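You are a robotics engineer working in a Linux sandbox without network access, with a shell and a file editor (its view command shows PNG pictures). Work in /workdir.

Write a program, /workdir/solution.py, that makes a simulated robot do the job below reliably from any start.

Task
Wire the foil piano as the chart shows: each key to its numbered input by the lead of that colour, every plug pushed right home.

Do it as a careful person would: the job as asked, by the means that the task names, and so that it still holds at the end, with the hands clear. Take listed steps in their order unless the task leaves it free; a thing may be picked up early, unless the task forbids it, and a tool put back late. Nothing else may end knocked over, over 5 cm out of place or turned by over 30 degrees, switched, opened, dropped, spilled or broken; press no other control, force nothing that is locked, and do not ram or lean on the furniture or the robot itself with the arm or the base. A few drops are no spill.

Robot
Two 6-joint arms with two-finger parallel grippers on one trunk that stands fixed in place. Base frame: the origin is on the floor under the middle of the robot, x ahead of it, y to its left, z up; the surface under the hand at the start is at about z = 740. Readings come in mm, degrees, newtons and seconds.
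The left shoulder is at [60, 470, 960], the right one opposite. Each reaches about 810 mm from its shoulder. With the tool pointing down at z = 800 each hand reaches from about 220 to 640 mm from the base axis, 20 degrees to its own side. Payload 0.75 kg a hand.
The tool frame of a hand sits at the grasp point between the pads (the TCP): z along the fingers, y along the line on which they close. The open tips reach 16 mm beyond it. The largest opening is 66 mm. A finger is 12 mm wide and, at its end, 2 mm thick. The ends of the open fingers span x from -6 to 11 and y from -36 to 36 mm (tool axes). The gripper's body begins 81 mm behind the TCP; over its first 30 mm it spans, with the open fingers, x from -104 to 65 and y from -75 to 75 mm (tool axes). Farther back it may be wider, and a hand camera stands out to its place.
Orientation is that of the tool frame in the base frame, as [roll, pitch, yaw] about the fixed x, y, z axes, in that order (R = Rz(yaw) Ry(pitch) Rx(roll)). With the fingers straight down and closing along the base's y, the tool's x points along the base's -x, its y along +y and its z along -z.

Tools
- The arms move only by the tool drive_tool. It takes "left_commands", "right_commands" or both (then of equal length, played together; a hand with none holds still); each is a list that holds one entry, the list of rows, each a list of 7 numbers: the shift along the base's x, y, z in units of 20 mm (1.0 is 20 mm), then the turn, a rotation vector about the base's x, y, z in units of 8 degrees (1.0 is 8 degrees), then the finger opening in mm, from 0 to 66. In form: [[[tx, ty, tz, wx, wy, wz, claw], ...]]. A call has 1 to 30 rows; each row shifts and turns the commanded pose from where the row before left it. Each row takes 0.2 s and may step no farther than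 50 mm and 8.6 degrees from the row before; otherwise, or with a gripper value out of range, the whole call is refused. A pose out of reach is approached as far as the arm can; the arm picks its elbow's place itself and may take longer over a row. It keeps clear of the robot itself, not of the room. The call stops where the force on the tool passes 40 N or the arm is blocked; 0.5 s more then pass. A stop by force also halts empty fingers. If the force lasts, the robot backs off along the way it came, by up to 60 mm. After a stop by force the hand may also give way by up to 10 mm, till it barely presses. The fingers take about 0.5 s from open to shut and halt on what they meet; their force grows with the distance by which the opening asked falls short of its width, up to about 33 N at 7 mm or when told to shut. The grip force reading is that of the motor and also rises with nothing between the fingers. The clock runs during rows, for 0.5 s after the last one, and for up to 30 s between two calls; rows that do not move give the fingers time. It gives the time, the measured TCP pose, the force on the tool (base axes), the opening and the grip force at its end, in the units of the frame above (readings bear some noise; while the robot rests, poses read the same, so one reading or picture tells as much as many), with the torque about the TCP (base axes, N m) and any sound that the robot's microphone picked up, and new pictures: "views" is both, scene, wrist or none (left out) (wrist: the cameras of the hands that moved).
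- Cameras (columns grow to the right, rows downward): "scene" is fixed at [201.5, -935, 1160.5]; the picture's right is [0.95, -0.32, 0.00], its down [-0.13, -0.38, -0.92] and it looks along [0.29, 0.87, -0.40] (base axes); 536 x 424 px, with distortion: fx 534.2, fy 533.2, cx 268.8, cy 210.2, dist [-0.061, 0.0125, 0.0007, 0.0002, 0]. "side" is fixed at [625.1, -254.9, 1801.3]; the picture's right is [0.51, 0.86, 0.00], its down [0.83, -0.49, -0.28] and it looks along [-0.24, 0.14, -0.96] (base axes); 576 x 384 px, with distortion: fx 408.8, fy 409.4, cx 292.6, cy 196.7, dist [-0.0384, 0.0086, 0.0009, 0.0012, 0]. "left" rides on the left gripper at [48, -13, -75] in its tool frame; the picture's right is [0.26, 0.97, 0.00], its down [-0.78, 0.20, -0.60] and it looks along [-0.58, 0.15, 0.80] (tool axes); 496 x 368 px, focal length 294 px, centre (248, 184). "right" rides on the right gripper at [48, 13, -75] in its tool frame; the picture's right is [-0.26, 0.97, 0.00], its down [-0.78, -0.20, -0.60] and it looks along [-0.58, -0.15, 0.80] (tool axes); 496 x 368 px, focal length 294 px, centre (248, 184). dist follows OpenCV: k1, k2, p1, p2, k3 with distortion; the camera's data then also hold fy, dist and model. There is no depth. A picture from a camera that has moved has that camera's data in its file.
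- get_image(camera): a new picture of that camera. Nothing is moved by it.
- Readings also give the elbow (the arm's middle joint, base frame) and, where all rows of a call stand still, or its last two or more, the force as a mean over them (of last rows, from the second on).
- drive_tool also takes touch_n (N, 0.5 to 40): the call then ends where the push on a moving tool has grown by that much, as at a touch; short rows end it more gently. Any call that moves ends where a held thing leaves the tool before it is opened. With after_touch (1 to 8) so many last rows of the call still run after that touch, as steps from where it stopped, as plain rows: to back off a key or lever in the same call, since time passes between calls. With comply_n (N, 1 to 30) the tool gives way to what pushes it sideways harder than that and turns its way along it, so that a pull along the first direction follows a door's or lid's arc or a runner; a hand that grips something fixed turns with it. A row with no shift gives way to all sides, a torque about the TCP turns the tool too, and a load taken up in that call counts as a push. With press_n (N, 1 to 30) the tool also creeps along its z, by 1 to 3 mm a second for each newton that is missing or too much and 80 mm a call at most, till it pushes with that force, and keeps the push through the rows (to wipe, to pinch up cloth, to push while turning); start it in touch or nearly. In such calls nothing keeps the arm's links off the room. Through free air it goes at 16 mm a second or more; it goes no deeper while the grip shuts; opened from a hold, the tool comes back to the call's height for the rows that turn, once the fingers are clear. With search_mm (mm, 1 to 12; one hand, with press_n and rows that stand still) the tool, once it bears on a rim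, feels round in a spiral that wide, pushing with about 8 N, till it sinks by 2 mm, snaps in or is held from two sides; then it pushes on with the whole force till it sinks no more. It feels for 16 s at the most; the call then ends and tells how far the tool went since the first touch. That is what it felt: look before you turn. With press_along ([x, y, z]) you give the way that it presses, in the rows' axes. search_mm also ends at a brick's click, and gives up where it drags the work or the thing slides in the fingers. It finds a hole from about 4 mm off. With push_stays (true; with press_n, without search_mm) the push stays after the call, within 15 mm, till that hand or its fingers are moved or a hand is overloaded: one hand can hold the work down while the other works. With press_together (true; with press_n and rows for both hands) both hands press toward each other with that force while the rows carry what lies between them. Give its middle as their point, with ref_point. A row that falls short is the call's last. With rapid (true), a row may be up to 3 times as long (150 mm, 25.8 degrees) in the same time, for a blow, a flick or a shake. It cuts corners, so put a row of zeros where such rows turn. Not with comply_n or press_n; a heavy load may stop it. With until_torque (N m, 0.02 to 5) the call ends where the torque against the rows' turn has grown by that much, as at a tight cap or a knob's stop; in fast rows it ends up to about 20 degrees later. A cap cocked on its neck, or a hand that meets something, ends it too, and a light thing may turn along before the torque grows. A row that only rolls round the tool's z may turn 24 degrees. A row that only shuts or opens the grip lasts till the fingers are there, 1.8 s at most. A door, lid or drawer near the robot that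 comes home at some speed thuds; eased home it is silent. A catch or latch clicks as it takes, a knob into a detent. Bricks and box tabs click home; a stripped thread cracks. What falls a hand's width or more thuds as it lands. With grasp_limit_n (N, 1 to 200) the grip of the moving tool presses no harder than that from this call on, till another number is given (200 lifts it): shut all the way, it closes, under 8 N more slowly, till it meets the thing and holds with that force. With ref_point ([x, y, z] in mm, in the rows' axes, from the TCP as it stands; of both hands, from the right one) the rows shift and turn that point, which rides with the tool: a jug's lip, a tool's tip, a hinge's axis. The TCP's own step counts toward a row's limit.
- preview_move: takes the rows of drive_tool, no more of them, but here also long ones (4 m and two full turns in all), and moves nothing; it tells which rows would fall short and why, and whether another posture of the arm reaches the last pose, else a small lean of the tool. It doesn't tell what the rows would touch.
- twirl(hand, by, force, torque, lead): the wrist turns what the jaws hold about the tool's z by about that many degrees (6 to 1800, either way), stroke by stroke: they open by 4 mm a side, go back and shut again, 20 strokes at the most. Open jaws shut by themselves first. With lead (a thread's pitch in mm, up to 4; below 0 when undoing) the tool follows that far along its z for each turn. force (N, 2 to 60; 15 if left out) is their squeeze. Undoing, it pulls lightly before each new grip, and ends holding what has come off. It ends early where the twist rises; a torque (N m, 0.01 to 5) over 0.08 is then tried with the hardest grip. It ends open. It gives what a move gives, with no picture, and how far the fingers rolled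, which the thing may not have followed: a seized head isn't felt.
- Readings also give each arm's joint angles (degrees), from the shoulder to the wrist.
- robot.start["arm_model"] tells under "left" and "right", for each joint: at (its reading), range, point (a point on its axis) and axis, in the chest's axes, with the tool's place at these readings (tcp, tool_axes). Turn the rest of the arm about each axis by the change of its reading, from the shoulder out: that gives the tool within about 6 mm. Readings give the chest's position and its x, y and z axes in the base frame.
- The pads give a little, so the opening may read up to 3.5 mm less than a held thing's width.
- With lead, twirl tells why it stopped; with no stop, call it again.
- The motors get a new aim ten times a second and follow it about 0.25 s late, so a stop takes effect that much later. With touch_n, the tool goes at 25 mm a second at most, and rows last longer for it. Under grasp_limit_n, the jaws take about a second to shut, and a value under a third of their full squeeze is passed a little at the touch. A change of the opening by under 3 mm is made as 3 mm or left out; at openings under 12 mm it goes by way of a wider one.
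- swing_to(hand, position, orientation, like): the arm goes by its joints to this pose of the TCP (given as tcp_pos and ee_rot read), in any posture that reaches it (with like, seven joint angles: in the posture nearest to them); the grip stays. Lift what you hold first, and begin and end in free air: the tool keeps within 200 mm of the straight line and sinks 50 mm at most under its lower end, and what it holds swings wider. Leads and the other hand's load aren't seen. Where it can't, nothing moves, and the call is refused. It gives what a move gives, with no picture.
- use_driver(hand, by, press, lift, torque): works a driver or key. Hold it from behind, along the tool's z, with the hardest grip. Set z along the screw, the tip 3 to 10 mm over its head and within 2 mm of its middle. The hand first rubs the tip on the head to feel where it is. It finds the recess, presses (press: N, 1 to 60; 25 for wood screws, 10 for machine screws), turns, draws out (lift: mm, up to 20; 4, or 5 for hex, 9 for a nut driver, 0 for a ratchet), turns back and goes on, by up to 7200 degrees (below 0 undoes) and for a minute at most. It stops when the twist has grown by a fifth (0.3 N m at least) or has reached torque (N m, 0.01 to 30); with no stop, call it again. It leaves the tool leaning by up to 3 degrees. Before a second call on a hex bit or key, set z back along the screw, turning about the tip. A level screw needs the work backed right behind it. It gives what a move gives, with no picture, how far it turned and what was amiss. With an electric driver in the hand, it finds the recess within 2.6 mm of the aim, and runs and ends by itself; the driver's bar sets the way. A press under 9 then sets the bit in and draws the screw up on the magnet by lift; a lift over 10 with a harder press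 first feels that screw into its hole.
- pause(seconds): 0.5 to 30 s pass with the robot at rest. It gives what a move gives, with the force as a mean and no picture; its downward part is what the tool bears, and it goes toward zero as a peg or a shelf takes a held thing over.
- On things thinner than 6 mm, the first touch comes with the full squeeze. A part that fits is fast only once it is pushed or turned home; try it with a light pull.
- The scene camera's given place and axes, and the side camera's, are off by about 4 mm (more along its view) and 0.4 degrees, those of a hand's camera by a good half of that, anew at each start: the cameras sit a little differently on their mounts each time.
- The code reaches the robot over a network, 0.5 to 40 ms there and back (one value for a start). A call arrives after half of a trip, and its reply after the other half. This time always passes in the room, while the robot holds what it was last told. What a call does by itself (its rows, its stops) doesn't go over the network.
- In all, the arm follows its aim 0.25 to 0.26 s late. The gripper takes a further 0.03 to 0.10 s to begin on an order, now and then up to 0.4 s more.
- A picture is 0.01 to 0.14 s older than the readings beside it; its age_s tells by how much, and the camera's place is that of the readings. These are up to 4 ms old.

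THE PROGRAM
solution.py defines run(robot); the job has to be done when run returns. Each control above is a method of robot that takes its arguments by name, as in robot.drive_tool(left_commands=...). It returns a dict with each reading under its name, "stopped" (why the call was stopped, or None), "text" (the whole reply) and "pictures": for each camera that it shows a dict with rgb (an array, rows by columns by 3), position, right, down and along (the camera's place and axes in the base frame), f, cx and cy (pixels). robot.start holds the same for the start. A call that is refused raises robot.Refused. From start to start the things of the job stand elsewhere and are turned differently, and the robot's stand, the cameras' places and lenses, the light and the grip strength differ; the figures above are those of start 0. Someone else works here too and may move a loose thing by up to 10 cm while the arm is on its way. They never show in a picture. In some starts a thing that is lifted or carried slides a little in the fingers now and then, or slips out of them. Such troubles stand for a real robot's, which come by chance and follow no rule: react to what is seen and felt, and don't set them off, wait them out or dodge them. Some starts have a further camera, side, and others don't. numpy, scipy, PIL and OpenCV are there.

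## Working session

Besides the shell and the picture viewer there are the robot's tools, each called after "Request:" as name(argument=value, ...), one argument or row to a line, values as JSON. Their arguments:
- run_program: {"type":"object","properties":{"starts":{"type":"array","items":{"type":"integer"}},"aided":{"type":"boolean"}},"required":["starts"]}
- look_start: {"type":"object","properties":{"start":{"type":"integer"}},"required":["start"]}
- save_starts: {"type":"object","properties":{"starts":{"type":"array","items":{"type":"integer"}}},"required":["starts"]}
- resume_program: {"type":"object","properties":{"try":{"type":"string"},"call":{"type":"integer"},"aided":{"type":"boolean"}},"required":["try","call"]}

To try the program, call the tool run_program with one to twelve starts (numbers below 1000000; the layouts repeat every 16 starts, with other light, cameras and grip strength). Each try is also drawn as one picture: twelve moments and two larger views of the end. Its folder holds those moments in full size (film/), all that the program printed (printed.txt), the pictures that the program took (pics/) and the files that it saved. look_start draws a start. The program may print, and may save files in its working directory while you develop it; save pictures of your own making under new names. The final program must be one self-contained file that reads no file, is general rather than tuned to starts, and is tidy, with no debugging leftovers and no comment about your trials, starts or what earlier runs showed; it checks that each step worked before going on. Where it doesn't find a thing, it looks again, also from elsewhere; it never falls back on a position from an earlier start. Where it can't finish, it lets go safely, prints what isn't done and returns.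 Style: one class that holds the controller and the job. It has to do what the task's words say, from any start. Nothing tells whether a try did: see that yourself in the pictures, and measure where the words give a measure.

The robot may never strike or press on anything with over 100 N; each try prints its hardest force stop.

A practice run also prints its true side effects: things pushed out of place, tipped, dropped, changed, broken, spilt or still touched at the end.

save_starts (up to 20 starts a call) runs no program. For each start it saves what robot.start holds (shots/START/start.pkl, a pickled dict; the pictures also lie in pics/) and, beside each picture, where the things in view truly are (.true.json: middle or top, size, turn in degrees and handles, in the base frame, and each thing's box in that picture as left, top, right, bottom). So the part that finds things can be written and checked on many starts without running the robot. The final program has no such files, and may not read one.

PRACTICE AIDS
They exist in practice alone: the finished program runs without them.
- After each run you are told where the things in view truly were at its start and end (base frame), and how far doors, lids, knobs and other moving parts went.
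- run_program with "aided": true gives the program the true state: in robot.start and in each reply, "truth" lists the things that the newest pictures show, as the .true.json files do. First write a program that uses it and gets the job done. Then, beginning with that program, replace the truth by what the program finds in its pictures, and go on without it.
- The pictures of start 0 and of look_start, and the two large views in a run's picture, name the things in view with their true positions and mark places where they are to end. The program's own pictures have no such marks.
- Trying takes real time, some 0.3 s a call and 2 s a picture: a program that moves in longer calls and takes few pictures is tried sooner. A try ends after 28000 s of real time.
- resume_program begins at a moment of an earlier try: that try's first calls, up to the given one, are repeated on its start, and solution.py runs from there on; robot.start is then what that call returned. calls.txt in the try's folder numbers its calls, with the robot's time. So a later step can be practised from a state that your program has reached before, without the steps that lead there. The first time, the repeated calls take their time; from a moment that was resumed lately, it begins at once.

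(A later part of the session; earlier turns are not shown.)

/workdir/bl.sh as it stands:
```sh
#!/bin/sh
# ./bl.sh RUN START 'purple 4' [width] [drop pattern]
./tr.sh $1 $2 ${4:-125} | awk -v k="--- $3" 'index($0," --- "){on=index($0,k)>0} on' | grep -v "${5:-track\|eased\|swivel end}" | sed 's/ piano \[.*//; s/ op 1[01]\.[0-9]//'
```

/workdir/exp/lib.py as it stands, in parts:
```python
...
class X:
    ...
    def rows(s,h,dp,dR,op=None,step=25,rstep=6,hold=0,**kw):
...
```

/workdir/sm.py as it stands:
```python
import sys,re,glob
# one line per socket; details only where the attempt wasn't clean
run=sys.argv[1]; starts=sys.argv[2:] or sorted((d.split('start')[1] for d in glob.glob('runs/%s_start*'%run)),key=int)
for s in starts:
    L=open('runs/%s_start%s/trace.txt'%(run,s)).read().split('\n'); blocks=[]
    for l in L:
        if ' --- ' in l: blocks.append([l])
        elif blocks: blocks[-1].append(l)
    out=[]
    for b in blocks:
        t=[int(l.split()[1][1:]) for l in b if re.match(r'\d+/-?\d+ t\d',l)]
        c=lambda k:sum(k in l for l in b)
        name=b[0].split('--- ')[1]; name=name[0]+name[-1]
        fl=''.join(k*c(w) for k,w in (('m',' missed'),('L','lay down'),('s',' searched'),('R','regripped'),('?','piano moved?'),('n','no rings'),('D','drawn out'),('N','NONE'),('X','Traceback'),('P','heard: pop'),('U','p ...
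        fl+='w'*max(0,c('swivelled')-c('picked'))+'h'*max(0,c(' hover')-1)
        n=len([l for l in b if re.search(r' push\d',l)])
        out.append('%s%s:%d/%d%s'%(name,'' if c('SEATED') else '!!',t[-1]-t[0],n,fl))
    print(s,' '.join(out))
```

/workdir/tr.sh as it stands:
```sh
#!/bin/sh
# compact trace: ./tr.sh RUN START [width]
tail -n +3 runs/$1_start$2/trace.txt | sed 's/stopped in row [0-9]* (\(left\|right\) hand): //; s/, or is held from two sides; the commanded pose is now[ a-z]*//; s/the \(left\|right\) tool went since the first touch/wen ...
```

Request:
run_program(
  starts=[160,161,162,163,164,166,168,169,170,172,173,175],
  aided=true,
)

```text
start 160: the program ran to its end; ended at 1590 s after 746 calls; force stops 0; side effects: none; picture: runs/018_start160/film.png
truly, at the start (base frame, mm): red patch lead middle [581.0, 135.0, 743.0]; red plug middle [478.0, 173.0, 746.0], turned 80.0 degrees; red plug middle [471.0, 134.0, 746.0], turned 80.0 degrees; yellow patch lead middle [452.0, 32.0, 743.0]; yellow plug middle [359.0, 89.0, 746.0], turned 69.0 degrees; yellow plug middle [344.0, 52.0, 746.0], turned 69.0 degrees; green patch lead middle [443.0, 263.0, 743.0]; green plug middle [338.0, 231.0, 746.0], turned 117.0 degrees; green plug middle [356.0, 196.0, 746.0], turned 117.0 degrees; blue patch lead middle [544.0, -499.0, 743.0]; blue plug middle [451.0, -439.0, 746.0], turned 67.0 degrees; blue plug middle [436.0, -475.0, 746.0], turned 67.0 degrees; purple patch lead middle [485.0, -388.0, 743.0]; purple plug middle [375.0, -386.0, 746.0], turned 99.0 degrees; purple plug middle [382.0, -425.0, 746.0], turned 99.0 degrees; foil piano middle [509.0, -148.0, 767.0], turned -84.0 degrees
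truly, at the end (base frame, mm): red patch lead middle [520.0, -85.0, 816.0]; red plug middle [582.0, -91.0, 804.0], turned 110.0 degrees; red plug middle [486.0, -51.0, 792.0], turned 59.0 degrees; yellow patch lead middle [540.0, -53.0, 797.0]; yellow plug middle [492.0, -101.0, 792.0], turned 55.0 degrees; yellow plug middle [576.0, -41.0, 804.0], turned -49.0 degrees; green patch lead middle [539.0, -110.0, 833.0]; green plug middle [497.0, -151.0, 792.0], turned 30.0 degrees; green plug middle [587.0, -141.0, 804.0], turned 56.0 degrees; blue patch lead middle [545.0, -207.0, 808.0]; blue plug middle [502.0, -200.0, 792.0], turned 80.0 degrees; blue plug middle [598.0, -240.0, 804.0], turned -98.0 degrees; purple patch lead middle [544.0, -209.0, 805.0]; purple plug middle [593.0, -191.0, 807.0], turned 109.0 degrees; purple plug middle [508.0, -250.0, 792.0], turned 70.0 degrees; small servo middle [366.0, -765.0, 756.0], turned -90.0 degrees
filled 10 heard {'snap'} calls 746 pics 125 cpu 81 clock 1589.8

start 161: the program ran to its end; ended at 1292 s after 599 calls; force stops 0; side effects: none; picture: runs/018_start161/film.png
truly, at the start (base frame, mm): red patch lead middle [569.0, 294.0, 744.0]; red plug middle [462.0, 306.0, 749.0], turned 95.0 degrees; red plug middle [461.0, 263.0, 746.0], turned 100.0 degrees; yellow patch lead middle [407.0, 287.0, 743.0]; yellow plug middle [301.0, 256.0, 746.0], turned 117.0 degrees; yellow plug middle [319.0, 220.0, 746.0], turned 117.0 degrees; green patch lead middle [555.0, 400.0, 743.0]; green plug middle [454.0, 415.0, 746.0], turned 89.0 degrees; green plug middle [440.0, 379.0, 746.0], turned 98.0 degrees; blue patch lead middle [555.0, -300.0, 743.0]; blue plug middle [450.0, -270.0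, 746.0], turned 84.0 degrees; blue plug middle [446.0, -309.0, 746.0], turned 84.0 degrees; purple patch lead middle [527.0, -228.0, 743.0]; purple plug middle [426.0, -185.0, 746.0], turned 77.0 degrees; purple plug middle [417.0, -224.0, 746.0], turned 77.0 degrees; foil piano middle [403.0, -1.0, 766.0], turned -94.0 degrees
truly, at the end (base frame, mm): red patch lead middle [447.0, 63.0, 810.0]; red plug middle [486.0, 42.0, 804.0], turned -58.0 degrees; red plug middle [399.0, 98.0, 792.0], turned 80.0 degrees; yellow patch lead middle [452.0, 50.0, 810.0]; yellow plug middle [490.0, 92.0, 804.0], turned -103.0 degrees; yellow plug middle [396.0, 48.0, 792.0], turned 91.0 degrees; green patch lead middle [437.0, -3.0, 806.0]; green plug middle [392.0, -1.0, 792.0], turned 79.0 degrees; green plug middle [483.0, -8.0, 804.0], turned 98.0 degrees; blue patch lead middle [434.0, -79.0, 829.0]; blue plug middle [389.0, -51.0, 792.0], turned 83.0 degrees; blue plug middle [476.0, -108.0, 804.0], turned -113.0 degrees; purple patch lead middle [432.0, -55.0, 803.0]; purple plug middle [479.0, -58.0, 804.0], turned 41.0 degrees; purple plug middle [385.0, -101.0, 792.0], turned 50.0 degrees; small servo middle [316.0, -615.0, 756.0], turned -90.0 degrees
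filled 10 heard {'snap'} calls 599 pics 118 cpu 73 clock 1291.6

start 162: the program ran to its end; ended at 1534 s after 711 calls; force stops 0; side effects: none; picture: runs/018_start162/film.png
truly, at the start (base frame, mm): red patch lead middle [457.0, 213.0, 743.0]; red plug middle [350.0, 194.0, 746.0], turned 113.0 degrees; red plug middle [362.0, 155.0, 746.0], turned 112.0 degrees; yellow patch lead middle [514.0, 9.0, 743.0]; yellow plug middle [406.0, 32.0, 746.0], turned 89.0 degrees; yellow plug middle [405.0, -8.0, 746.0], turned 89.0 degrees; green patch lead middle [534.0, 279.0, 744.0]; green plug middle [423.0, 287.0, 746.0], turned 97.0 degrees; green plug middle [430.0, 240.0, 747.0], turned 101.0 degrees; blue patch lead middle [444.0, -517.0, 744.0]; blue plug middle [346.0, -466.0, 746.0], turned 74.0 degrees; blue plug middle [334.0, -505.0, 746.0], turned 72.0 degrees; purple patch lead middle [388.0, -447.0, 743.0]; purple plug middle [301.0, -372.0, 746.0], turned 59.0 degrees; purple plug middle [289.0, -412.0, 746.0], turned 56.0 degrees; foil piano middle [438.0, -179.0, 766.0], turned -87.0 degrees
truly, at the end (base frame, mm): red patch lead middle [463.0, -102.0, 812.0]; red plug middle [516.0, -126.0, 804.0], turned -32.0 degrees; red plug middle [422.0, -80.0, 792.0], turned -113.0 degrees; yellow patch lead middle [435.0, -5.0, 743.0]; yellow plug middle [329.0, -19.0, 747.0], turned 107.0 degrees; yellow plug middle [332.0, 0.0, 746.0], turned 81.0 degrees; green patch lead middle [482.0, -135.0, 822.0]; green plug middle [427.0, -180.0, 792.0], turned 100.0 degrees; green plug middle [518.0, -176.0, 804.0], turned 136.0 degrees; blue patch lead middle [462.0, -240.0, 818.0]; blue plug middle [429.0, -229.0, 795.0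], turned 73.0 degrees; blue plug middle [522.0, -276.0, 804.0], turned 30.0 degrees; purple patch lead middle [470.0, -247.0, 806.0]; purple plug middle [431.0, -280.0, 792.0], turned 61.0 degrees; purple plug middle [520.0, -226.0, 807.0], turned -100.0 degrees; small servo middle [316.0, -765.0, 756.0], turned -90.0 degrees
filled 8 heard {'snap'} calls 711 pics 124 cpu 83 clock 1533.5

start 163: the program ran to its end; ended at 1624 s after 782 calls; force stops 0; side effects: none; picture: runs/018_start163/film.png
truly, at the start (base frame, mm): red patch lead middle [434.0, 254.0, 743.0]; red plug middle [326.0, 276.0, 746.0], turned 89.0 degrees; red plug middle [325.0, 236.0, 746.0], turned 89.0 degrees; yellow patch lead middle [431.0, 129.0, 743.0]; yellow plug middle [341.0, 191.0, 746.0], turned 65.0 degrees; yellow plug middle [324.0, 155.0, 746.0], turned 64.0 degrees; green patch lead middle [525.0, 373.0, 743.0]; green plug middle [415.0, 360.0, 746.0], turned 107.0 degrees; green plug middle [427.0, 322.0, 746.0], turned 107.0 degrees; blue patch lead middle [430.0, -311.0, 743.0]; blue plug middle [323.0, -332.0, 746.0], turned 115.0 degrees; blue plug middle [336.0, -370.0, 746.0], turned 111.0 degrees; purple patch lead middle [450.0, -233.0, 743.0]; purple plug middle [331.0, -243.0, 746.0], turned 104.0 degrees; purple plug middle [360.0, -272.0, 746.0], turned 99.0 degrees; foil piano middle [423.0, -64.0, 767.0], turned -85.0 degrees
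truly, at the end (base frame, mm): red patch lead middle [447.0, -16.0, 821.0]; red plug middle [498.0, -6.0, 804.0], turned 90.0 degrees; red plug middle [403.0, 37.0, 792.0], turned 89.0 degrees; yellow patch lead middle [453.0, 17.0, 806.0]; yellow plug middle [494.0, 44.0, 804.0], turned -86.0 degrees; yellow plug middle [407.0, -13.0, 792.0], turned 83.0 degrees; green patch lead middle [441.0, -37.0, 819.0]; green plug middle [411.0, -63.0, 792.0], turned 87.0 degrees; green plug middle [502.0, -55.0, 804.0], turned -149.0 degrees; blue patch lead middle [457.0, -131.0, 821.0]; blue plug middle [415.0, -112.0, 792.0], turned 97.0 degrees; blue plug middle [510.0, -155.0, 804.0], turned -70.0 degrees; purple patch lead middle [454.0, -101.0, 805.0]; purple plug middle [419.0, -162.0, 792.0], turned 86.0 degrees; purple plug middle [506.0, -105.0, 804.0], turned -6.0 degrees; small servo middle [316.0, -665.0, 756.0], turned -90.0 degrees
filled 10 heard {'snap'} calls 782 pics 139 cpu 88 clock 1624.0

start 164: the program ran to its end; ended at 1750 s after 810 calls; force stops 0; side effects: pn green lead a is still touched; picture: runs/018_start164/film.png
truly, at the start (base frame, mm): red patch lead middle [448.0, 160.0, 743.0]; red plug middle [339.0, 179.0, 746.0], turned 91.0 degrees; red plug middle [340.0, 139.0, 746.0], turned 91.0 degrees; yellow patch lead middle [489.0, 37.0, 743.0]; yellow plug middle [388.0, 78.0, 746.0], turned 78.0 degrees; yellow plug middle [379.0, 39.0, 746.0], turned 78.0 degrees; green patch lead middle [432.0, 317.0, 743.0]; green plug middle [334.0, 267.0, 746.0], turned 128.0 degrees; green plug middle [358.0, 235.0, 746.0], turned 128.0 degrees; blue patch lead middle [503.0, -483.0, 743.0]; blue plug middle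 [402.0, -437.0, 746.0], turned 76.0 degrees; blue plug middle [393.0, -476.0, 746.0], turned 76.0 degrees; purple patch lead middle [437.0, -370.0, 743.0]; purple plug middle [332.0, -338.0, 746.0], turned 84.0 degrees; purple plug middle [327.0, -378.0, 746.0], turned 84.0 degrees; foil piano middle [487.0, -138.0, 767.0], turned -88.0 degrees
truly, at the end (base frame, mm): red patch lead middle [437.0, -20.0, 773.0]; red plug middle [344.0, 28.0, 749.0], turned 70.0 degrees; red plug middle [362.0, 39.0, 749.0], turned 37.0 degrees; yellow patch lead middle [508.0, -68.0, 808.0]; yellow plug middle [563.0, -34.0, 804.0], turned -74.0 degrees; yellow plug middle [474.0, -88.0, 792.0], turned 79.0 degrees; green patch lead middle [362.0, -161.0, 797.0]; green plug middle [320.0, -146.0, 791.0], turned 70.0 degrees; green plug middle [430.0, -34.0, 774.0], turned 28.0 degrees; blue patch lead middle [524.0, -222.0, 817.0]; blue plug middle [478.0, -188.0, 792.0], turned 77.0 degrees; blue plug middle [571.0, -234.0, 804.0], turned -90.0 degrees; purple patch lead middle [527.0, -200.0, 804.0]; purple plug middle [480.0, -238.0, 792.0], turned 80.0 degrees; purple plug middle [569.0, -184.0, 804.0], turned -86.0 degrees; foil piano middle [487.0, -137.0, 766.0], turned -88.0 degrees
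filled 6 heard set() calls 810 pics 141 cpu 90 clock 1750.3

start 166: the program ran to its end; ended at 1698 s after 760 calls; force stops 0; side effects: none; picture: runs/018_start166/film.png
truly, at the start (base frame, mm): red patch lead middle [555.0, 400.0, 743.0]; red plug middle [450.0, 366.0, 746.0], turned 118.0 degrees; red plug middle [469.0, 331.0, 746.0], turned 118.0 degrees; yellow patch lead middle [398.0, 278.0, 743.0]; yellow plug middle [290.0, 260.0, 746.0], turned 110.0 degrees; yellow plug middle [303.0, 223.0, 746.0], turned 110.0 degrees; green patch lead middle [416.0, 393.0, 743.0]; green plug middle [321.0, 448.0, 746.0], turned 70.0 degrees; green plug middle [308.0, 411.0, 746.0], turned 70.0 degrees; blue patch lead middle [531.0, -312.0, 743.0]; blue plug middle [427.0, -274.0, 746.0], turned 80.0 degrees; blue plug middle [421.0, -313.0, 746.0], turned 80.0 degrees; purple patch lead middle [487.0, -194.0, 743.0]; purple plug middle [378.0, -179.0, 746.0], turned 93.0 degrees; purple plug middle [380.0, -219.0, 746.0], turned 93.0 degrees; foil piano middle [405.0, 43.0, 766.0], turned -92.0 degrees
truly, at the end (base frame, mm): red patch lead middle [436.0, 97.0, 805.0]; red plug middle [397.0, 143.0, 792.0], turned 118.0 degrees; red plug middle [486.0, 91.0, 804.0], turned 97.0 degrees; yellow patch lead middle [442.0, 114.0, 806.0]; yellow plug middle [487.0, 141.0, 804.0], turned -105.0 degrees; yellow plug middle [395.0, 93.0, 792.0], turned 100.0 degrees; green patch lead middle [427.0, 49.0, 809.0]; green plug middle [394.0, 43.0, 792.0], turned 100.0 degrees; green plug middle [484.0, 41.0, 804.0], turned -82.0 degrees; blue patch lead middle [424.0, -14.0, 820.0]; blue plug middle [482.0, -59.0, 804.0], turned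 38.0 degrees; blue plug middle [392.0, -7.0, 792.0], turned 62.0 degrees; purple patch lead middle [436.0, -25.0, 806.0]; purple plug middle [483.0, -9.0, 804.0], turned 107.0 degrees; purple plug middle [391.0, -57.0, 791.0], turned 80.0 degrees; small servo middle [316.0, -565.0, 756.0], turned -90.0 degrees
filled 10 heard {'snap'} calls 760 pics 141 cpu 86 clock 1698.0

start 168: the program ran to its end; ended at 1650 s after 793 calls; force stops 0; side effects: none; picture: runs/018_start168/film.png
truly, at the start (base frame, mm): red patch lead middle [476.0, 169.0, 743.0]; red plug middle [373.0, 208.0, 746.0], turned 79.0 degrees; red plug middle [366.0, 169.0, 746.0], turned 79.0 degrees; yellow patch lead middle [408.0, 97.0, 743.0]; yellow plug middle [300.0, 117.0, 746.0], turned 90.0 degrees; yellow plug middle [300.0, 77.0, 746.0], turned 90.0 degrees; green patch lead middle [449.0, 329.0, 743.0]; green plug middle [347.0, 289.0, 746.0], turned 122.0 degrees; green plug middle [368.0, 255.0, 746.0], turned 122.0 degrees; blue patch lead middle [533.0, -334.0, 743.0]; blue plug middle [437.0, -387.0, 746.0], turned 129.0 degrees; blue plug middle [462.0, -418.0, 746.0], turned 129.0 degrees; purple patch lead middle [435.0, -305.0, 743.0]; purple plug middle [325.0, -306.0, 746.0], turned 101.0 degrees; purple plug middle [333.0, -345.0, 746.0], turned 101.0 degrees; foil piano middle [444.0, -116.0, 766.0], turned -83.0 degrees
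truly, at the end (base frame, mm): red patch lead middle [450.0, -12.0, 811.0]; red plug middle [517.0, -56.0, 804.0], turned 4.0 degrees; red plug middle [421.0, -18.0, 792.0], turned 94.0 degrees; yellow patch lead middle [471.0, -63.0, 808.0]; yellow plug middle [511.0, -7.0, 804.0], turned 164.0 degrees; yellow plug middle [427.0, -67.0, 792.0], turned 74.0 degrees; green patch lead middle [473.0, -65.0, 822.0]; green plug middle [433.0, -117.0, 792.0], turned 92.0 degrees; green plug middle [523.0, -106.0, 803.0], turned 109.0 degrees; blue patch lead middle [480.0, -184.0, 822.0]; blue plug middle [439.0, -166.0, 792.0], turned 91.0 degrees; blue plug middle [536.0, -205.0, 804.0], turned -123.0 degrees; purple patch lead middle [483.0, -167.0, 815.0]; purple plug middle [529.0, -155.0, 804.0], turned 39.0 degrees; purple plug middle [445.0, -216.0, 792.0], turned 129.0 degrees; small servo middle [316.0, -715.0, 756.0], turned -90.0 degrees
filled 10 heard {'snap'} calls 793 pics 131 cpu 84 clock 1649.7

start 169: the program ran to its end; ended at 1751 s after 882 calls; force stops 4, the hardest at 50 N; side effects: none; picture: runs/018_start169/film.png
truly, at the start (base frame, mm): red patch lead middle [594.0, 245.0, 743.0]; red plug middle [512.0, 318.0, 746.0], turned 59.0 degrees; red plug middle [491.0, 284.0, 746.0], turned 59.0 degrees; yellow patch lead middle [484.0, 228.0, 743.0]; yellow plug middle [373.0, 245.0, 746.0], turned 101.0 degrees; yellow plug middle [381.0, 205.0, 746.0], turned 101.0 degrees; green patch lead middle [518.0, 440.0, 743.0]; green plug middle [412.0, 411.0, 746.0], turned 116.0 degrees; green plug middle [430.0, 375.0, 746.0], turned 116.0 degrees; blue patch lead middle [525.0, -240.0, 743.0]; blue plug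 middle [424.0, -283.0, 746.0], turned 123.0 degrees; blue plug middle [445.0, -316.0, 746.0], turned 123.0 degrees; purple patch lead middle [436.0, -237.0, 743.0]; purple plug middle [330.0, -207.0, 746.0], turned 84.0 degrees; purple plug middle [326.0, -247.0, 746.0], turned 84.0 degrees; foil piano middle [452.0, 4.0, 766.0], turned -85.0 degrees
truly, at the end (base frame, mm): red patch lead middle [462.0, 93.0, 863.0]; red plug middle [435.0, 100.0, 792.0], turned 104.0 degrees; red plug middle [529.0, 56.0, 804.0], turned -169.0 degrees; yellow patch lead middle [482.0, 75.0, 804.0]; yellow plug middle [526.0, 105.0, 804.0], turned -84.0 degrees; yellow plug middle [439.0, 50.0, 792.0], turned 82.0 degrees; green patch lead middle [425.0, 86.0, 795.0]; green plug middle [442.0, 0.0, 792.0], turned 92.0 degrees; green plug middle [372.0, 151.0, 746.0], turned 129.0 degrees; blue patch lead middle [487.0, -61.0, 806.0]; blue plug middle [539.0, -94.0, 804.0], turned 85.0 degrees; blue plug middle [445.0, -50.0, 792.0], turned 62.0 degrees; purple patch lead middle [475.0, -62.0, 804.0]; purple plug middle [448.0, -100.0, 792.0], turned 99.0 degrees; purple plug middle [536.0, -44.0, 804.0], turned -88.0 degrees; small servo middle [366.0, -615.0, 756.0], turned -90.0 degrees
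filled 9 heard {'pop'} calls 882 pics 160 cpu 103 clock 1750.7

start 170: the program ran to its end; ended at 282 s after 136 calls; force stops 0; side effects: none; picture: runs/018_start170/film.png
truly, at the start (base frame, mm): red patch lead middle [512.0, 229.0, 743.0]; red plug middle [403.0, 213.0, 746.0], turned 108.0 degrees; red plug middle [415.0, 175.0, 746.0], turned 108.0 degrees; yellow patch lead middle [380.0, 87.0, 743.0]; yellow plug middle [278.0, 128.0, 746.0], turned 79.0 degrees; yellow plug middle [270.0, 89.0, 746.0], turned 79.0 degrees; green patch lead middle [416.0, 376.0, 743.0]; green plug middle [309.0, 351.0, 746.0], turned 114.0 degrees; green plug middle [325.0, 314.0, 746.0], turned 114.0 degrees; blue patch lead middle [558.0, -418.0, 743.0]; blue plug middle [451.0, -444.0, 746.0], turned 114.0 degrees; blue plug middle [467.0, -480.0, 746.0], turned 114.0 degrees; purple patch lead middle [470.0, -350.0, 743.0]; purple plug middle [367.0, -313.0, 746.0], turned 80.0 degrees; purple plug middle [360.0, -352.0, 746.0], turned 80.0 degrees; foil piano middle [457.0, -115.0, 766.0], turned -80.0 degrees
truly, at the end (base frame, mm): red patch lead middle [512.0, 229.0, 743.0]; red plug middle [403.0, 213.0, 746.0], turned 108.0 degrees; red plug middle [415.0, 175.0, 746.0], turned 108.0 degrees; yellow patch lead middle [380.0, 87.0, 743.0]; yellow plug middle [278.0, 128.0, 746.0], turned 79.0 degrees; yellow plug middle [270.0, 89.0, 746.0], turned 79.0 degrees; green patch lead middle [416.0, 376.0, 743.0]; green plug middle [309.0, 351.0, 746.0], turned 114.0 degrees; green plug middle [325.0, 314.0, 746.0], turned 114.0 degrees; blue patch lead middle [558.0, -418.0, 743.0]; blue plug middle [451.0, -444.0, 746.0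], turned 114.0 degrees; blue plug middle [467.0, -480.0, 746.0], turned 114.0 degrees; purple patch lead middle [470.0, -350.0, 743.0]; purple plug middle [367.0, -313.0, 746.0], turned 80.0 degrees; purple plug middle [360.0, -352.0, 746.0], turned 80.0 degrees; small servo middle [316.0, -715.0, 756.0], turned -90.0 degrees
EXC
filled 0 heard set() calls 136 pics 58 cpu 21 clock 281.9

start 172: the program ran to its end; ended at 1752 s after 846 calls; force stops 0; side effects: pn purple lead is still touched; picture: runs/018_start172/film.png
truly, at the start (base frame, mm): red patch lead middle [558.0, 281.0, 743.0]; red plug middle [444.0, 282.0, 746.0], turned 103.0 degrees; red plug middle [459.0, 244.0, 746.0], turned 95.0 degrees; yellow patch lead middle [412.0, 114.0, 743.0]; yellow plug middle [331.0, 189.0, 746.0], turned 58.0 degrees; yellow plug middle [310.0, 155.0, 746.0], turned 58.0 degrees; green patch lead middle [540.0, 331.0, 744.0]; green plug middle [442.0, 377.0, 746.0], turned 70.0 degrees; green plug middle [430.0, 338.0, 746.0], turned 78.0 degrees; blue patch lead middle [571.0, -322.0, 744.0]; blue plug middle [462.0, -321.0, 746.0], turned 103.0 degrees; blue plug middle [466.0, -363.0, 746.0], turned 100.0 degrees; purple patch lead middle [467.0, -307.0, 743.0]; purple plug middle [359.0, -287.0, 746.0], turned 90.0 degrees; purple plug middle [360.0, -327.0, 746.0], turned 90.0 degrees; foil piano middle [464.0, -52.0, 767.0], turned -94.0 degrees
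truly, at the end (base frame, mm): red patch lead middle [558.0, 281.0, 743.0]; red plug middle [444.0, 282.0, 746.0], turned 103.0 degrees; red plug middle [459.0, 244.0, 746.0], turned 95.0 degrees; yellow patch lead middle [499.0, 32.0, 807.0]; yellow plug middle [457.0, -1.0, 792.0], turned 138.0 degrees; yellow plug middle [552.0, 42.0, 804.0], turned 60.0 degrees; green patch lead middle [540.0, 331.0, 744.0]; green plug middle [442.0, 377.0, 746.0], turned 70.0 degrees; green plug middle [430.0, 338.0, 746.0], turned 78.0 degrees; blue patch lead middle [480.0, -107.0, 813.0]; blue plug middle [450.0, -101.0, 792.0], turned 69.0 degrees; blue plug middle [537.0, -157.0, 804.0], turned 20.0 degrees; purple patch lead middle [484.0, -89.0, 816.0]; purple plug middle [558.0, -95.0, 830.0], turned -114.0 degrees; purple plug middle [446.0, -151.0, 792.0], turned 71.0 degrees; foil piano middle [464.0, -52.0, 766.0], turned -94.0 degrees
filled 5 heard {'pop'} calls 846 pics 147 cpu 101 clock 1751.6

start 173: the program ran to its end; ended at 1752 s after 872 calls; force stops 6, the hardest at 52 N; side effects: pn green lead a is still touched; picture: runs/018_start173/film.png
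truly, at the start (base frame, mm): red patch lead middle [590.0, 177.0, 743.0]; red plug middle [502.0, 242.0, 746.0], turned 64.0 degrees; red plug middle [484.0, 206.0, 746.0], turned 64.0 degrees; yellow patch lead middle [475.0, 195.0, 744.0]; yellow plug middle [364.0, 201.0, 746.0], turned 105.0 degrees; yellow plug middle [375.0, 162.0, 746.0], turned 105.0 degrees; green patch lead middle [514.0, 383.0, 743.0]; green plug middle [407.0, 358.0, 746.0], turned 114.0 degrees; green plug middle [423.0, 322.0, 746.0], turned 114.0 degrees; blue patch lead middle [452.0, -402.0, 743.0]; blue plug middle [359.0, -343.0, 746.0], turned 68.0 degrees; blue plug middle [344.0, -380.0, 746.0], turned 68.0 degrees; purple patch lead middle [580.0, -332.0, 743.0]; purple plug middle [482.0, -284.0, 746.0], turned 74.0 degrees; purple plug middle [471.0, -322.0, 746.0], turned 74.0 degrees; foil piano middle [482.0, -79.0, 766.0], turned -91.0 degrees
truly, at the end (base frame, mm): red patch lead middle [466.0, 182.0, 744.0]; red plug middle [370.0, 157.0, 747.0], turned 117.0 degrees; red plug middle [358.0, 175.0, 746.0], turned 83.0 degrees; yellow patch lead middle [427.0, -112.0, 779.0]; yellow plug middle [474.0, -27.0, 792.0], turned 81.0 degrees; yellow plug middle [358.0, -223.0, 746.0], turned -107.0 degrees; green patch lead middle [533.0, 136.0, 744.0]; green plug middle [456.0, 180.0, 746.0], turned 91.0 degrees; green plug middle [404.0, 140.0, 747.0], turned 83.0 degrees; blue patch lead middle [513.0, -148.0, 818.0]; blue plug middle [561.0, -179.0, 804.0], turned 69.0 degrees; blue plug middle [472.0, -127.0, 792.0], turned 90.0 degrees; purple patch lead middle [517.0, -135.0, 802.0]; purple plug middle [470.0, -177.0, 792.0], turned 80.0 degrees; purple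 plug middle [562.0, -129.0, 804.0], turned -98.0 degrees; foil piano middle [484.0, -77.0, 766.0], turned -91.0 degrees
filled 5 heard {'snap', 'pop'} calls 872 pics 138 cpu 93 clock 1752.4

start 175: the program ran to its end; ended at 1750 s after 857 calls; force stops 4, the hardest at 52 N; side effects: pn red lead b is still touched; pn red lead is still touched; picture: runs/018_start175/film.png
truly, at the start (base frame, mm): red patch lead middle [508.0, 291.0, 743.0]; red plug middle [404.0, 328.0, 746.0], turned 81.0 degrees; red plug middle [398.0, 289.0, 746.0], turned 81.0 degrees; yellow patch lead middle [413.0, 250.0, 743.0]; yellow plug middle [301.0, 255.0, 746.0], turned 112.0 degrees; yellow plug middle [316.0, 218.0, 746.0], turned 112.0 degrees; green patch lead middle [438.0, 474.0, 743.0]; green plug middle [335.0, 438.0, 746.0], turned 119.0 degrees; green plug middle [354.0, 404.0, 746.0], turned 119.0 degrees; blue patch lead middle [488.0, -254.0, 743.0]; blue plug middle [384.0, -287.0, 746.0], turned 118.0 degrees; blue plug middle [402.0, -323.0, 746.0], turned 118.0 degrees; purple patch lead middle [541.0, -190.0, 744.0]; purple plug middle [430.0, -169.0, 746.0], turned 90.0 degrees; purple plug middle [435.0, -211.0, 746.0], turned 89.0 degrees; foil piano middle [435.0, 3.0, 766.0], turned -86.0 degrees
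truly, at the end (base frame, mm): red patch lead middle [293.0, -18.0, 788.0]; red plug middle [328.0, 58.0, 792.0], turned 111.0 degrees; red plug middle [205.0, -53.0, 765.0], turned 130.0 degrees; yellow patch lead middle [392.0, 26.0, 809.0]; yellow plug middle [346.0, 12.0, 792.0], turned 122.0 degrees; yellow plug middle [413.0, 91.0, 805.0], turned 93.0 degrees; green patch lead middle [438.0, 474.0, 743.0]; green plug middle [335.0, 438.0, 746.0], turned 119.0 degrees; green plug middle [354.0, 404.0, 746.0], turned 119.0 degrees; blue patch lead middle [426.0, -84.0, 819.0]; blue plug middle [383.0, -82.0, 792.0], turned 105.0 degrees; blue plug middle [486.0, -95.0, 804.0], turned -91.0 degrees; purple patch lead middle [437.0, -126.0, 804.0]; purple plug middle [467.0, -48.0, 804.0], turned -57.0 degrees; purple plug middle [401.0, -128.0, 792.0], turned 104.0 degrees; foil piano middle [375.0, -31.0, 766.0], turned -69.0 degrees
filled 7 heard {'snap', 'pop'} calls 857 pics 149 cpu 99 clock 1750.2
```

```bash
cd /workdir; python3 sm.py 018; grep -h gaps runs/018_start16[02]/trace.txt | cut -c1-400; tail -5 runs/018_start170/trace.txt | cut -c1-150; grep -H SEATED runs/018*/trace.txt | awk '{print}' | grep -v " 11\.[0-9]\]\| 12\. *\]\| 10.8\]" | cut -c10-120
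```

```text
160 yD:154/3LsD y1:152/4Ls pG:153/3ssh p4:106/7s rC:189/3Lsh r2:155/8L bF:112/5s b5:92/5 gE:140/3L g3:180/9Ls
161 pG:137/3sh p4:95/3s yD:97/3s y1:99/5sn bF:115/3s b5:102/5s rC:100/3sn r2:96/5s gE:97/2s g3:188/5ssnnh
162 yD!!:181/0mmmmLL? pG:109/3s p4:93/4s bF:99/6s b5:164/5Lsw rC:313/3mmmLLs? r2:134/5s gE:153/4Ls g3:128/4
163 pG:110/3sD p4:246/3LLsww yD:114/7D y1:84/3 bF:105/5s b5:103/4s rC:96/3s? r2:168/4Ls? gE:142/9sh g3:292/5LssOhh
164 yD:117/5s?D y1:151/5Ls pG:96/3s p4:94/3s rC!!:154/0mmmmLL bF:523/5LLsssssss???????hhhhhh b5:112/5s?nh gE!!:346/0LLLsss?????nhh
166 yD:105/3s y1:108/4s pG:97/3s p4:96/4s rC:112/3sn r2:99/3s bF:485/2LLssssssshhhhhh b5:151/4ssh gE:111/5sn g3:139/3
168 pG:283/4LLssh p4:112/3sw yD:128/5sw y1:198/5Lsww rC:100/4 r2:144/4Ls? bF:100/3s b5:99/7 gE:188/3LL? g3:141/4s?
169 pG:89/3 p4:96/3s yD:108/12 y1:85/7 rC:111/5sn r2!!:173/0mmmmmmRPU rC:41/5 r2:165/2LsN bF:105/5s b5:94/3s gE:167/3ssh g3!!:324/0mmmmLLshh
170 
172 yD:190/4LsD y1!!:209/0mmmmmLRPU yD:46/3s y1:546/12mLLLsssNNwhh bF:153/4sh b5:174/3Lsnw pG:90/3s p4!!:186/0mLsnh
173 pG:107/3s p4:96/3s bF:98/3s b5:85/4 yD:245/2LLLLs y1!!:291/0LLLLLLRPU yD:217/4Lsssshhh y1!!:108/0mmmmmm rC!!:198/0LLLLLL gE!!:131/0LLLL
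175 pG:101/2s p4!!:262/0mmmmmLRPU pG:48/2s p4:122/2ms yD:99/5 y1:109/6s bF:106/3s b5:95/6n rC:106/3s r2!!:435/0mLLLLLR????PUwww rC:49/3s r2!!:49/0
745/124 t1583 gaps {1: [], 5: [-1.8, -1.6], 4: [-1.2, -2.5], 8: [7.6, 2.4, 2.2, 2.0], 0: [-2.5], 6: [-0.6, -0.9, -2.1, -1.6], 3: [-2.2, -3.2], 9: [0.4, -0.8, 2.2, 0.6], 2: [-2.7, -4.9], 7: [-1.2, -0.2, -0.7, 0.0, 2.3]}
710/123 t1527 gaps {4: [], 8: [3.3, 2.2, 4.1, 5.9], 3: [-0.7], 9: [-0.6, -1.8, 0.6], 0: [6.5], 6: [1.3, 0.7, 3.5, 3.6], 2: [-1.8, 6.0], 7: [-0.5, 1.7, -0.4, 3.7]}
  File "solution.py", line 1355, in work
    order = sorted(wiring, key=lambda colour: abs(self.to_board(self.lying[colour].middle)[1])
                   if colour in self.lying else np.inf)
TypeError: 'NoneType' object is not iterable

start160/trace.txt:329/64 t715 SEATED purple 4 [ 1.1 -0.6 14. ] tilt 2 piano [509.0, -148.0] 6.0 mine [ 509.9 -
start162/trace.txt:256/56 t536 SEATED purple 4 [ 0.4 -2.2 14. ] tilt 2 piano [438.0, -179.0] 3.0 mine [ 440.8 -
start162/trace.txt:304/63 t635 SEATED blue F [ 1.3 -0.5 14.8] tilt 1 piano [438.0, -179.0] 3.0 mine [ 440.9 -18
start164/trace.txt:293/63 t605 SEATED purple 4 [ 2.3  1.2 11. ] tilt 0 piano [487.0, -138.0] 2.0 mine [ 483.2 -
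start168/trace.txt:782/125 t1628 SEATED green 3 [ 1.6  0.3 11. ] tilt 0 piano [444.0, -116.0] 7.0 mine [ 442.6 
```

```bash
cd /workdir && python3 t22.py 018 | head -9; ./bl.sh 018 160 'purple 4' 135 'found\|swivel end'| tail -17; ./bl.sh 018 162 'blue F' 135 'found\|swivel end' | tail -15
```

```text
picked 155 est-off true-off err_n err_y err_along true-along lean
 mean [ 1.8  0.6  1.2  0.3  0.7  3.1 76.1] 
 std  [ 1.7  2.3  1.4  3.1  2.8  3.4 23. ]
hover 126 est-off true-off err_n err_y err_along true-along lean
 mean [ 2.2  1.1  1.1  0.5 -0.1  2.  31.5] 
 std  [1.7 2.7 1.7 1.8 1.1 2.4 6.5]
swivelled 128 est-off true-off err_n err_y err_along true-along lean
 mean [ 3.4  2.5  0.9  0.1 -1.9  2.9 37.9] 
 std  [ 2.1  4.6  4.5  5.7  3.9  5.2 21.5]
301/61 t657 swivelled r q 0.92 lean 20.1 mid [7.8 0.3 6.7] | err [0.6 -0.2 0.1] tilt 11 true 11
305/62 t668 hover r q 0.97 lean 23.8 mid [7.5 0.3 8.4] yaw 4 | err [-1. -0.8 -2.3] tilt 4 true 1
305/62 t668 track [7, 8, 9, 19] [0.4 0.1 -0.4 0.8] res 6.1
315/62 t682 lowered tip [-2.3 -0.8 -2.9] rot [-0.4 1.2 0.6] F [2. 2.2 -0.2]
316/62 t682 drive it sank and bears again['went: [0.6, 0.0, -4.4]']
316/62 t694 searched tip [-0.9 -0.3 -10. ] rot [-0.3 1.5 1.2] F [-0.1 0.5 4.4]
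317/63 t694 at r q 0.97 true-sock [0.2 -0.4 18. ] | err [-0.4 0.2 -2.5] tilt 2 true 3
317/63 t694 engaged? [0.1 0.6 9.8] 22.5 0.9
318/63 t697 push8,0,0 tip [-0.3 -0.2 -10. ] rot [-0.1 -0.3 0.4] F [1.9 0.3 6.9]
319/63 t698 push13,0,0 tip [-0.6 -0.1 -9.8] rot [0.3 -0.2 -0.1] F [3.5 -0.8 9.1]
320/63 t700 push16,0,0 tip [-0.6 -0.2 -11.1] rot [0. 0.1 -0.3] F [-1.4 -1.2 17.4]
321/63 t702 push17,3,0 tip [-1.2 -0.3 -14. ] rot [-0.2 2.9 -0.2] F [2.4 -0.6 15.9]
322/63 t704 push17,-3,0 tip [0.8 -0.4 -14.8] rot [0.1 -2.3 0.5] F [2.8 -0.3 19.2]
323/63 t705 push17,0,2 tip [0.3 0. -14.9] rot [2.3 -1. -0. ] F [-0.1 -1.2 15. ]
324/63 t705 drive None ['heard: snap']
324/63 t707 push17,0,-2 tip [0.1 -1. -15.2] rot [-2.1 0.5 -0.4] F [-2.1 -0.3 19. ]
329/64 t715 SEATED purple 4 [1.1 -0.6 14. ] tilt 2
285/61 t599 hover r q 1.00 lean 24.4 mid [5. -0.4 9.4] yaw -13 | err [-4.3 2.6 2.1] tilt 1 true 1
285/61 t599 track [17] [-0.6 -0. 0. 0. ] res 0.0
291/61 t608 lowered tip [-1.2 -0.9 1.4] rot [-0.2 0.2 -0.5] F [-0.1 -0. 1.7]
292/61 t608 drive it sank and bears again['went: [-0.4, 2.2, -7.9]']
292/61 t617 searched tip [-1.7 1.4 -6.4] rot [-0. 0.6 -0.4] F [0.3 -0.5 0.2]
293/62 t617 at r q 1.00 true-sock [2.3 -0.5 17.8] | err [-3.4 2.2 1.3] tilt 1 true 3
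293/62 t617 engaged? [2.4 -1.9 6.7] 27.0 1.0
294/62 t619 push8,0,0 tip [-1.6 1.4 -6.5] rot [-0.4 -0.2 0.2] F [-2. -1.1 6.5]
295/62 t621 push13,0,0 tip [-1.8 1.6 -7.4] rot [0. -0.3 0.1] F [-0.5 -0.7 10.1]
296/62 t623 push16,0,0 tip [-1.8 1.6 -8.4] rot [0.2 -0.1 -0.1] F [-0.5 -0.6 16.5]
297/62 t624 push17,3,0 tip [-3. 1.6 -8.9] rot [0.3 3.2 0.2] F [-3.2 -2.9 18.5]
298/62 t626 push17,-3,0 tip [-2.4 1.5 -10.9] rot [-0.3 -2.8 -0.2] F [-0.5 1.8 14. ]
299/62 t626 drive None ['heard: snap']
299/62 t628 push17,0,2 tip [-2.4 2.4 -11.7] rot [2.3 -0.2 -0.2] F [-3.3 -2. 20.3]
304/63 t635 SEATED blue F [1.3 -0.5 14.8] tilt 1
```

```bash
cd /workdir && cat > t28.py <<'E'
import sys,re,glob,numpy as np
np.set_printoptions(precision=1,suppress=True,linewidth=200)
run=sys.argv[1]; R={}
for d in sorted(glob.glob('runs/%s_start*'%run)):
    L=open(d+'/trace.txt').read().split('\n'); rows=[]
    for k,l in enumerate(L):
        m=re.search(r'hover (.) q \S+ lean (\S+).*err \[(.*?)\] tilt (\S+) true (\S+)',l)
        if not m: continue
        nxt=L[k+1:k+5]; t=[re.search(r'track.*\] \[(.*?)\]',x) for x in nxt]; t=[x for x in t if x]
        lo=[re.search(r'lowered tip \[(.*?)\]',x) for x in nxt]; lo=[x for x in lo if x]
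        if t and lo: rows.append([*(np.array(m[3].split(),float)+[2.2,0,0]-np.r_[np.array(t[0][1].split(),float)[:2],0]),*np.array(lo[0][1].split(),float)])
    if rows: r=np.array(rows); print(d[-3:],len(r),'err',np.median(r[:,:3],0),r[:,:3].std(0),'lowered',np.median(r[:,3:],0),r[:,3:5].std(0),'in',(r[:,5]<-4).sum())
E
python3 t28.py 017; python3 t28.py 018
```

```text
rt0 9 err [ 1.8  0.4 -0.7] [0.7 0.8 0.9] lowered [ 0.7  0.1 -4.3] [1.3 0.6] in 5
rt1 9 err [ 0.4 -0.1 -1. ] [0.8 0.4 0.7] lowered [ 1.1  0.1 -5.5] [0.9 1. ] in 6
t11 10 err [ 2.   0.1 -2.2] [0.8 0.3 0.8] lowered [ 0.7 -0.1 -5.4] [0.4 0.8] in 6
rt5 9 err [ 2.3  0.2 -2.6] [1.7 0.3 1.1] lowered [ 0.9  0.1 -5.9] [0.3 0.8] in 6
160 12 err [ 0.1 -0.1 -0.9] [0.9 0.9 0.5] lowered [-0.5  0.1 -2.5] [1.2 0.8] in 4
161 12 err [-0.8  0.9 -0.2] [0.9 0.9 0.4] lowered [ 0.1 -0.1 -1.2] [1.5 1.3] in 1
162 8 err [-0.7  1.2  0.9] [1.5 1.2 1. ] lowered [ 0.8  0.5 -0.3] [1.6 0.7] in 1
163 13 err [-0.3  0.1 -0.8] [2.1 1.4 0.8] lowered [-0.5 -0.1 -1.5] [2.  0.7] in 4
164 15 err [-2.7  5.7  0.6] [2.3 3.6 0.5] lowered [1.4 0.6 0.3] [1. 1.] in 0
166 17 err [-1.4  0.2  0.6] [1.5 0.7 0.7] lowered [ 0.2 -0.3 -0.3] [1.1 1. ] in 0
168 11 err [-1.4  0.   0.6] [1.6 2.1 1.5] lowered [-0.9  0.1 -1.9] [1.8 1.2] in 3
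169 13 err [-0.5  0.6 -0.4] [1.2 1.  0.9] lowered [-0.3  0.  -2. ] [1.7 0.5] in 5
172 10 err [-2.1  0.1  0.4] [2.1 0.9 2.3] lowered [ 1.1  0.4 -1. ] [1.8 1.2] in 1
173 9 err [-1.5 -0.1  0.6] [1.1 0.7 0.5] lowered [-0.3  0.4  0.3] [1.1 0.8] in 1
175 9 err [-0.2  0.2  0.2] [1.1 1.4 0.8] lowered [-0.3  0.2 -0.9] [1.2 0.9] in 2
```

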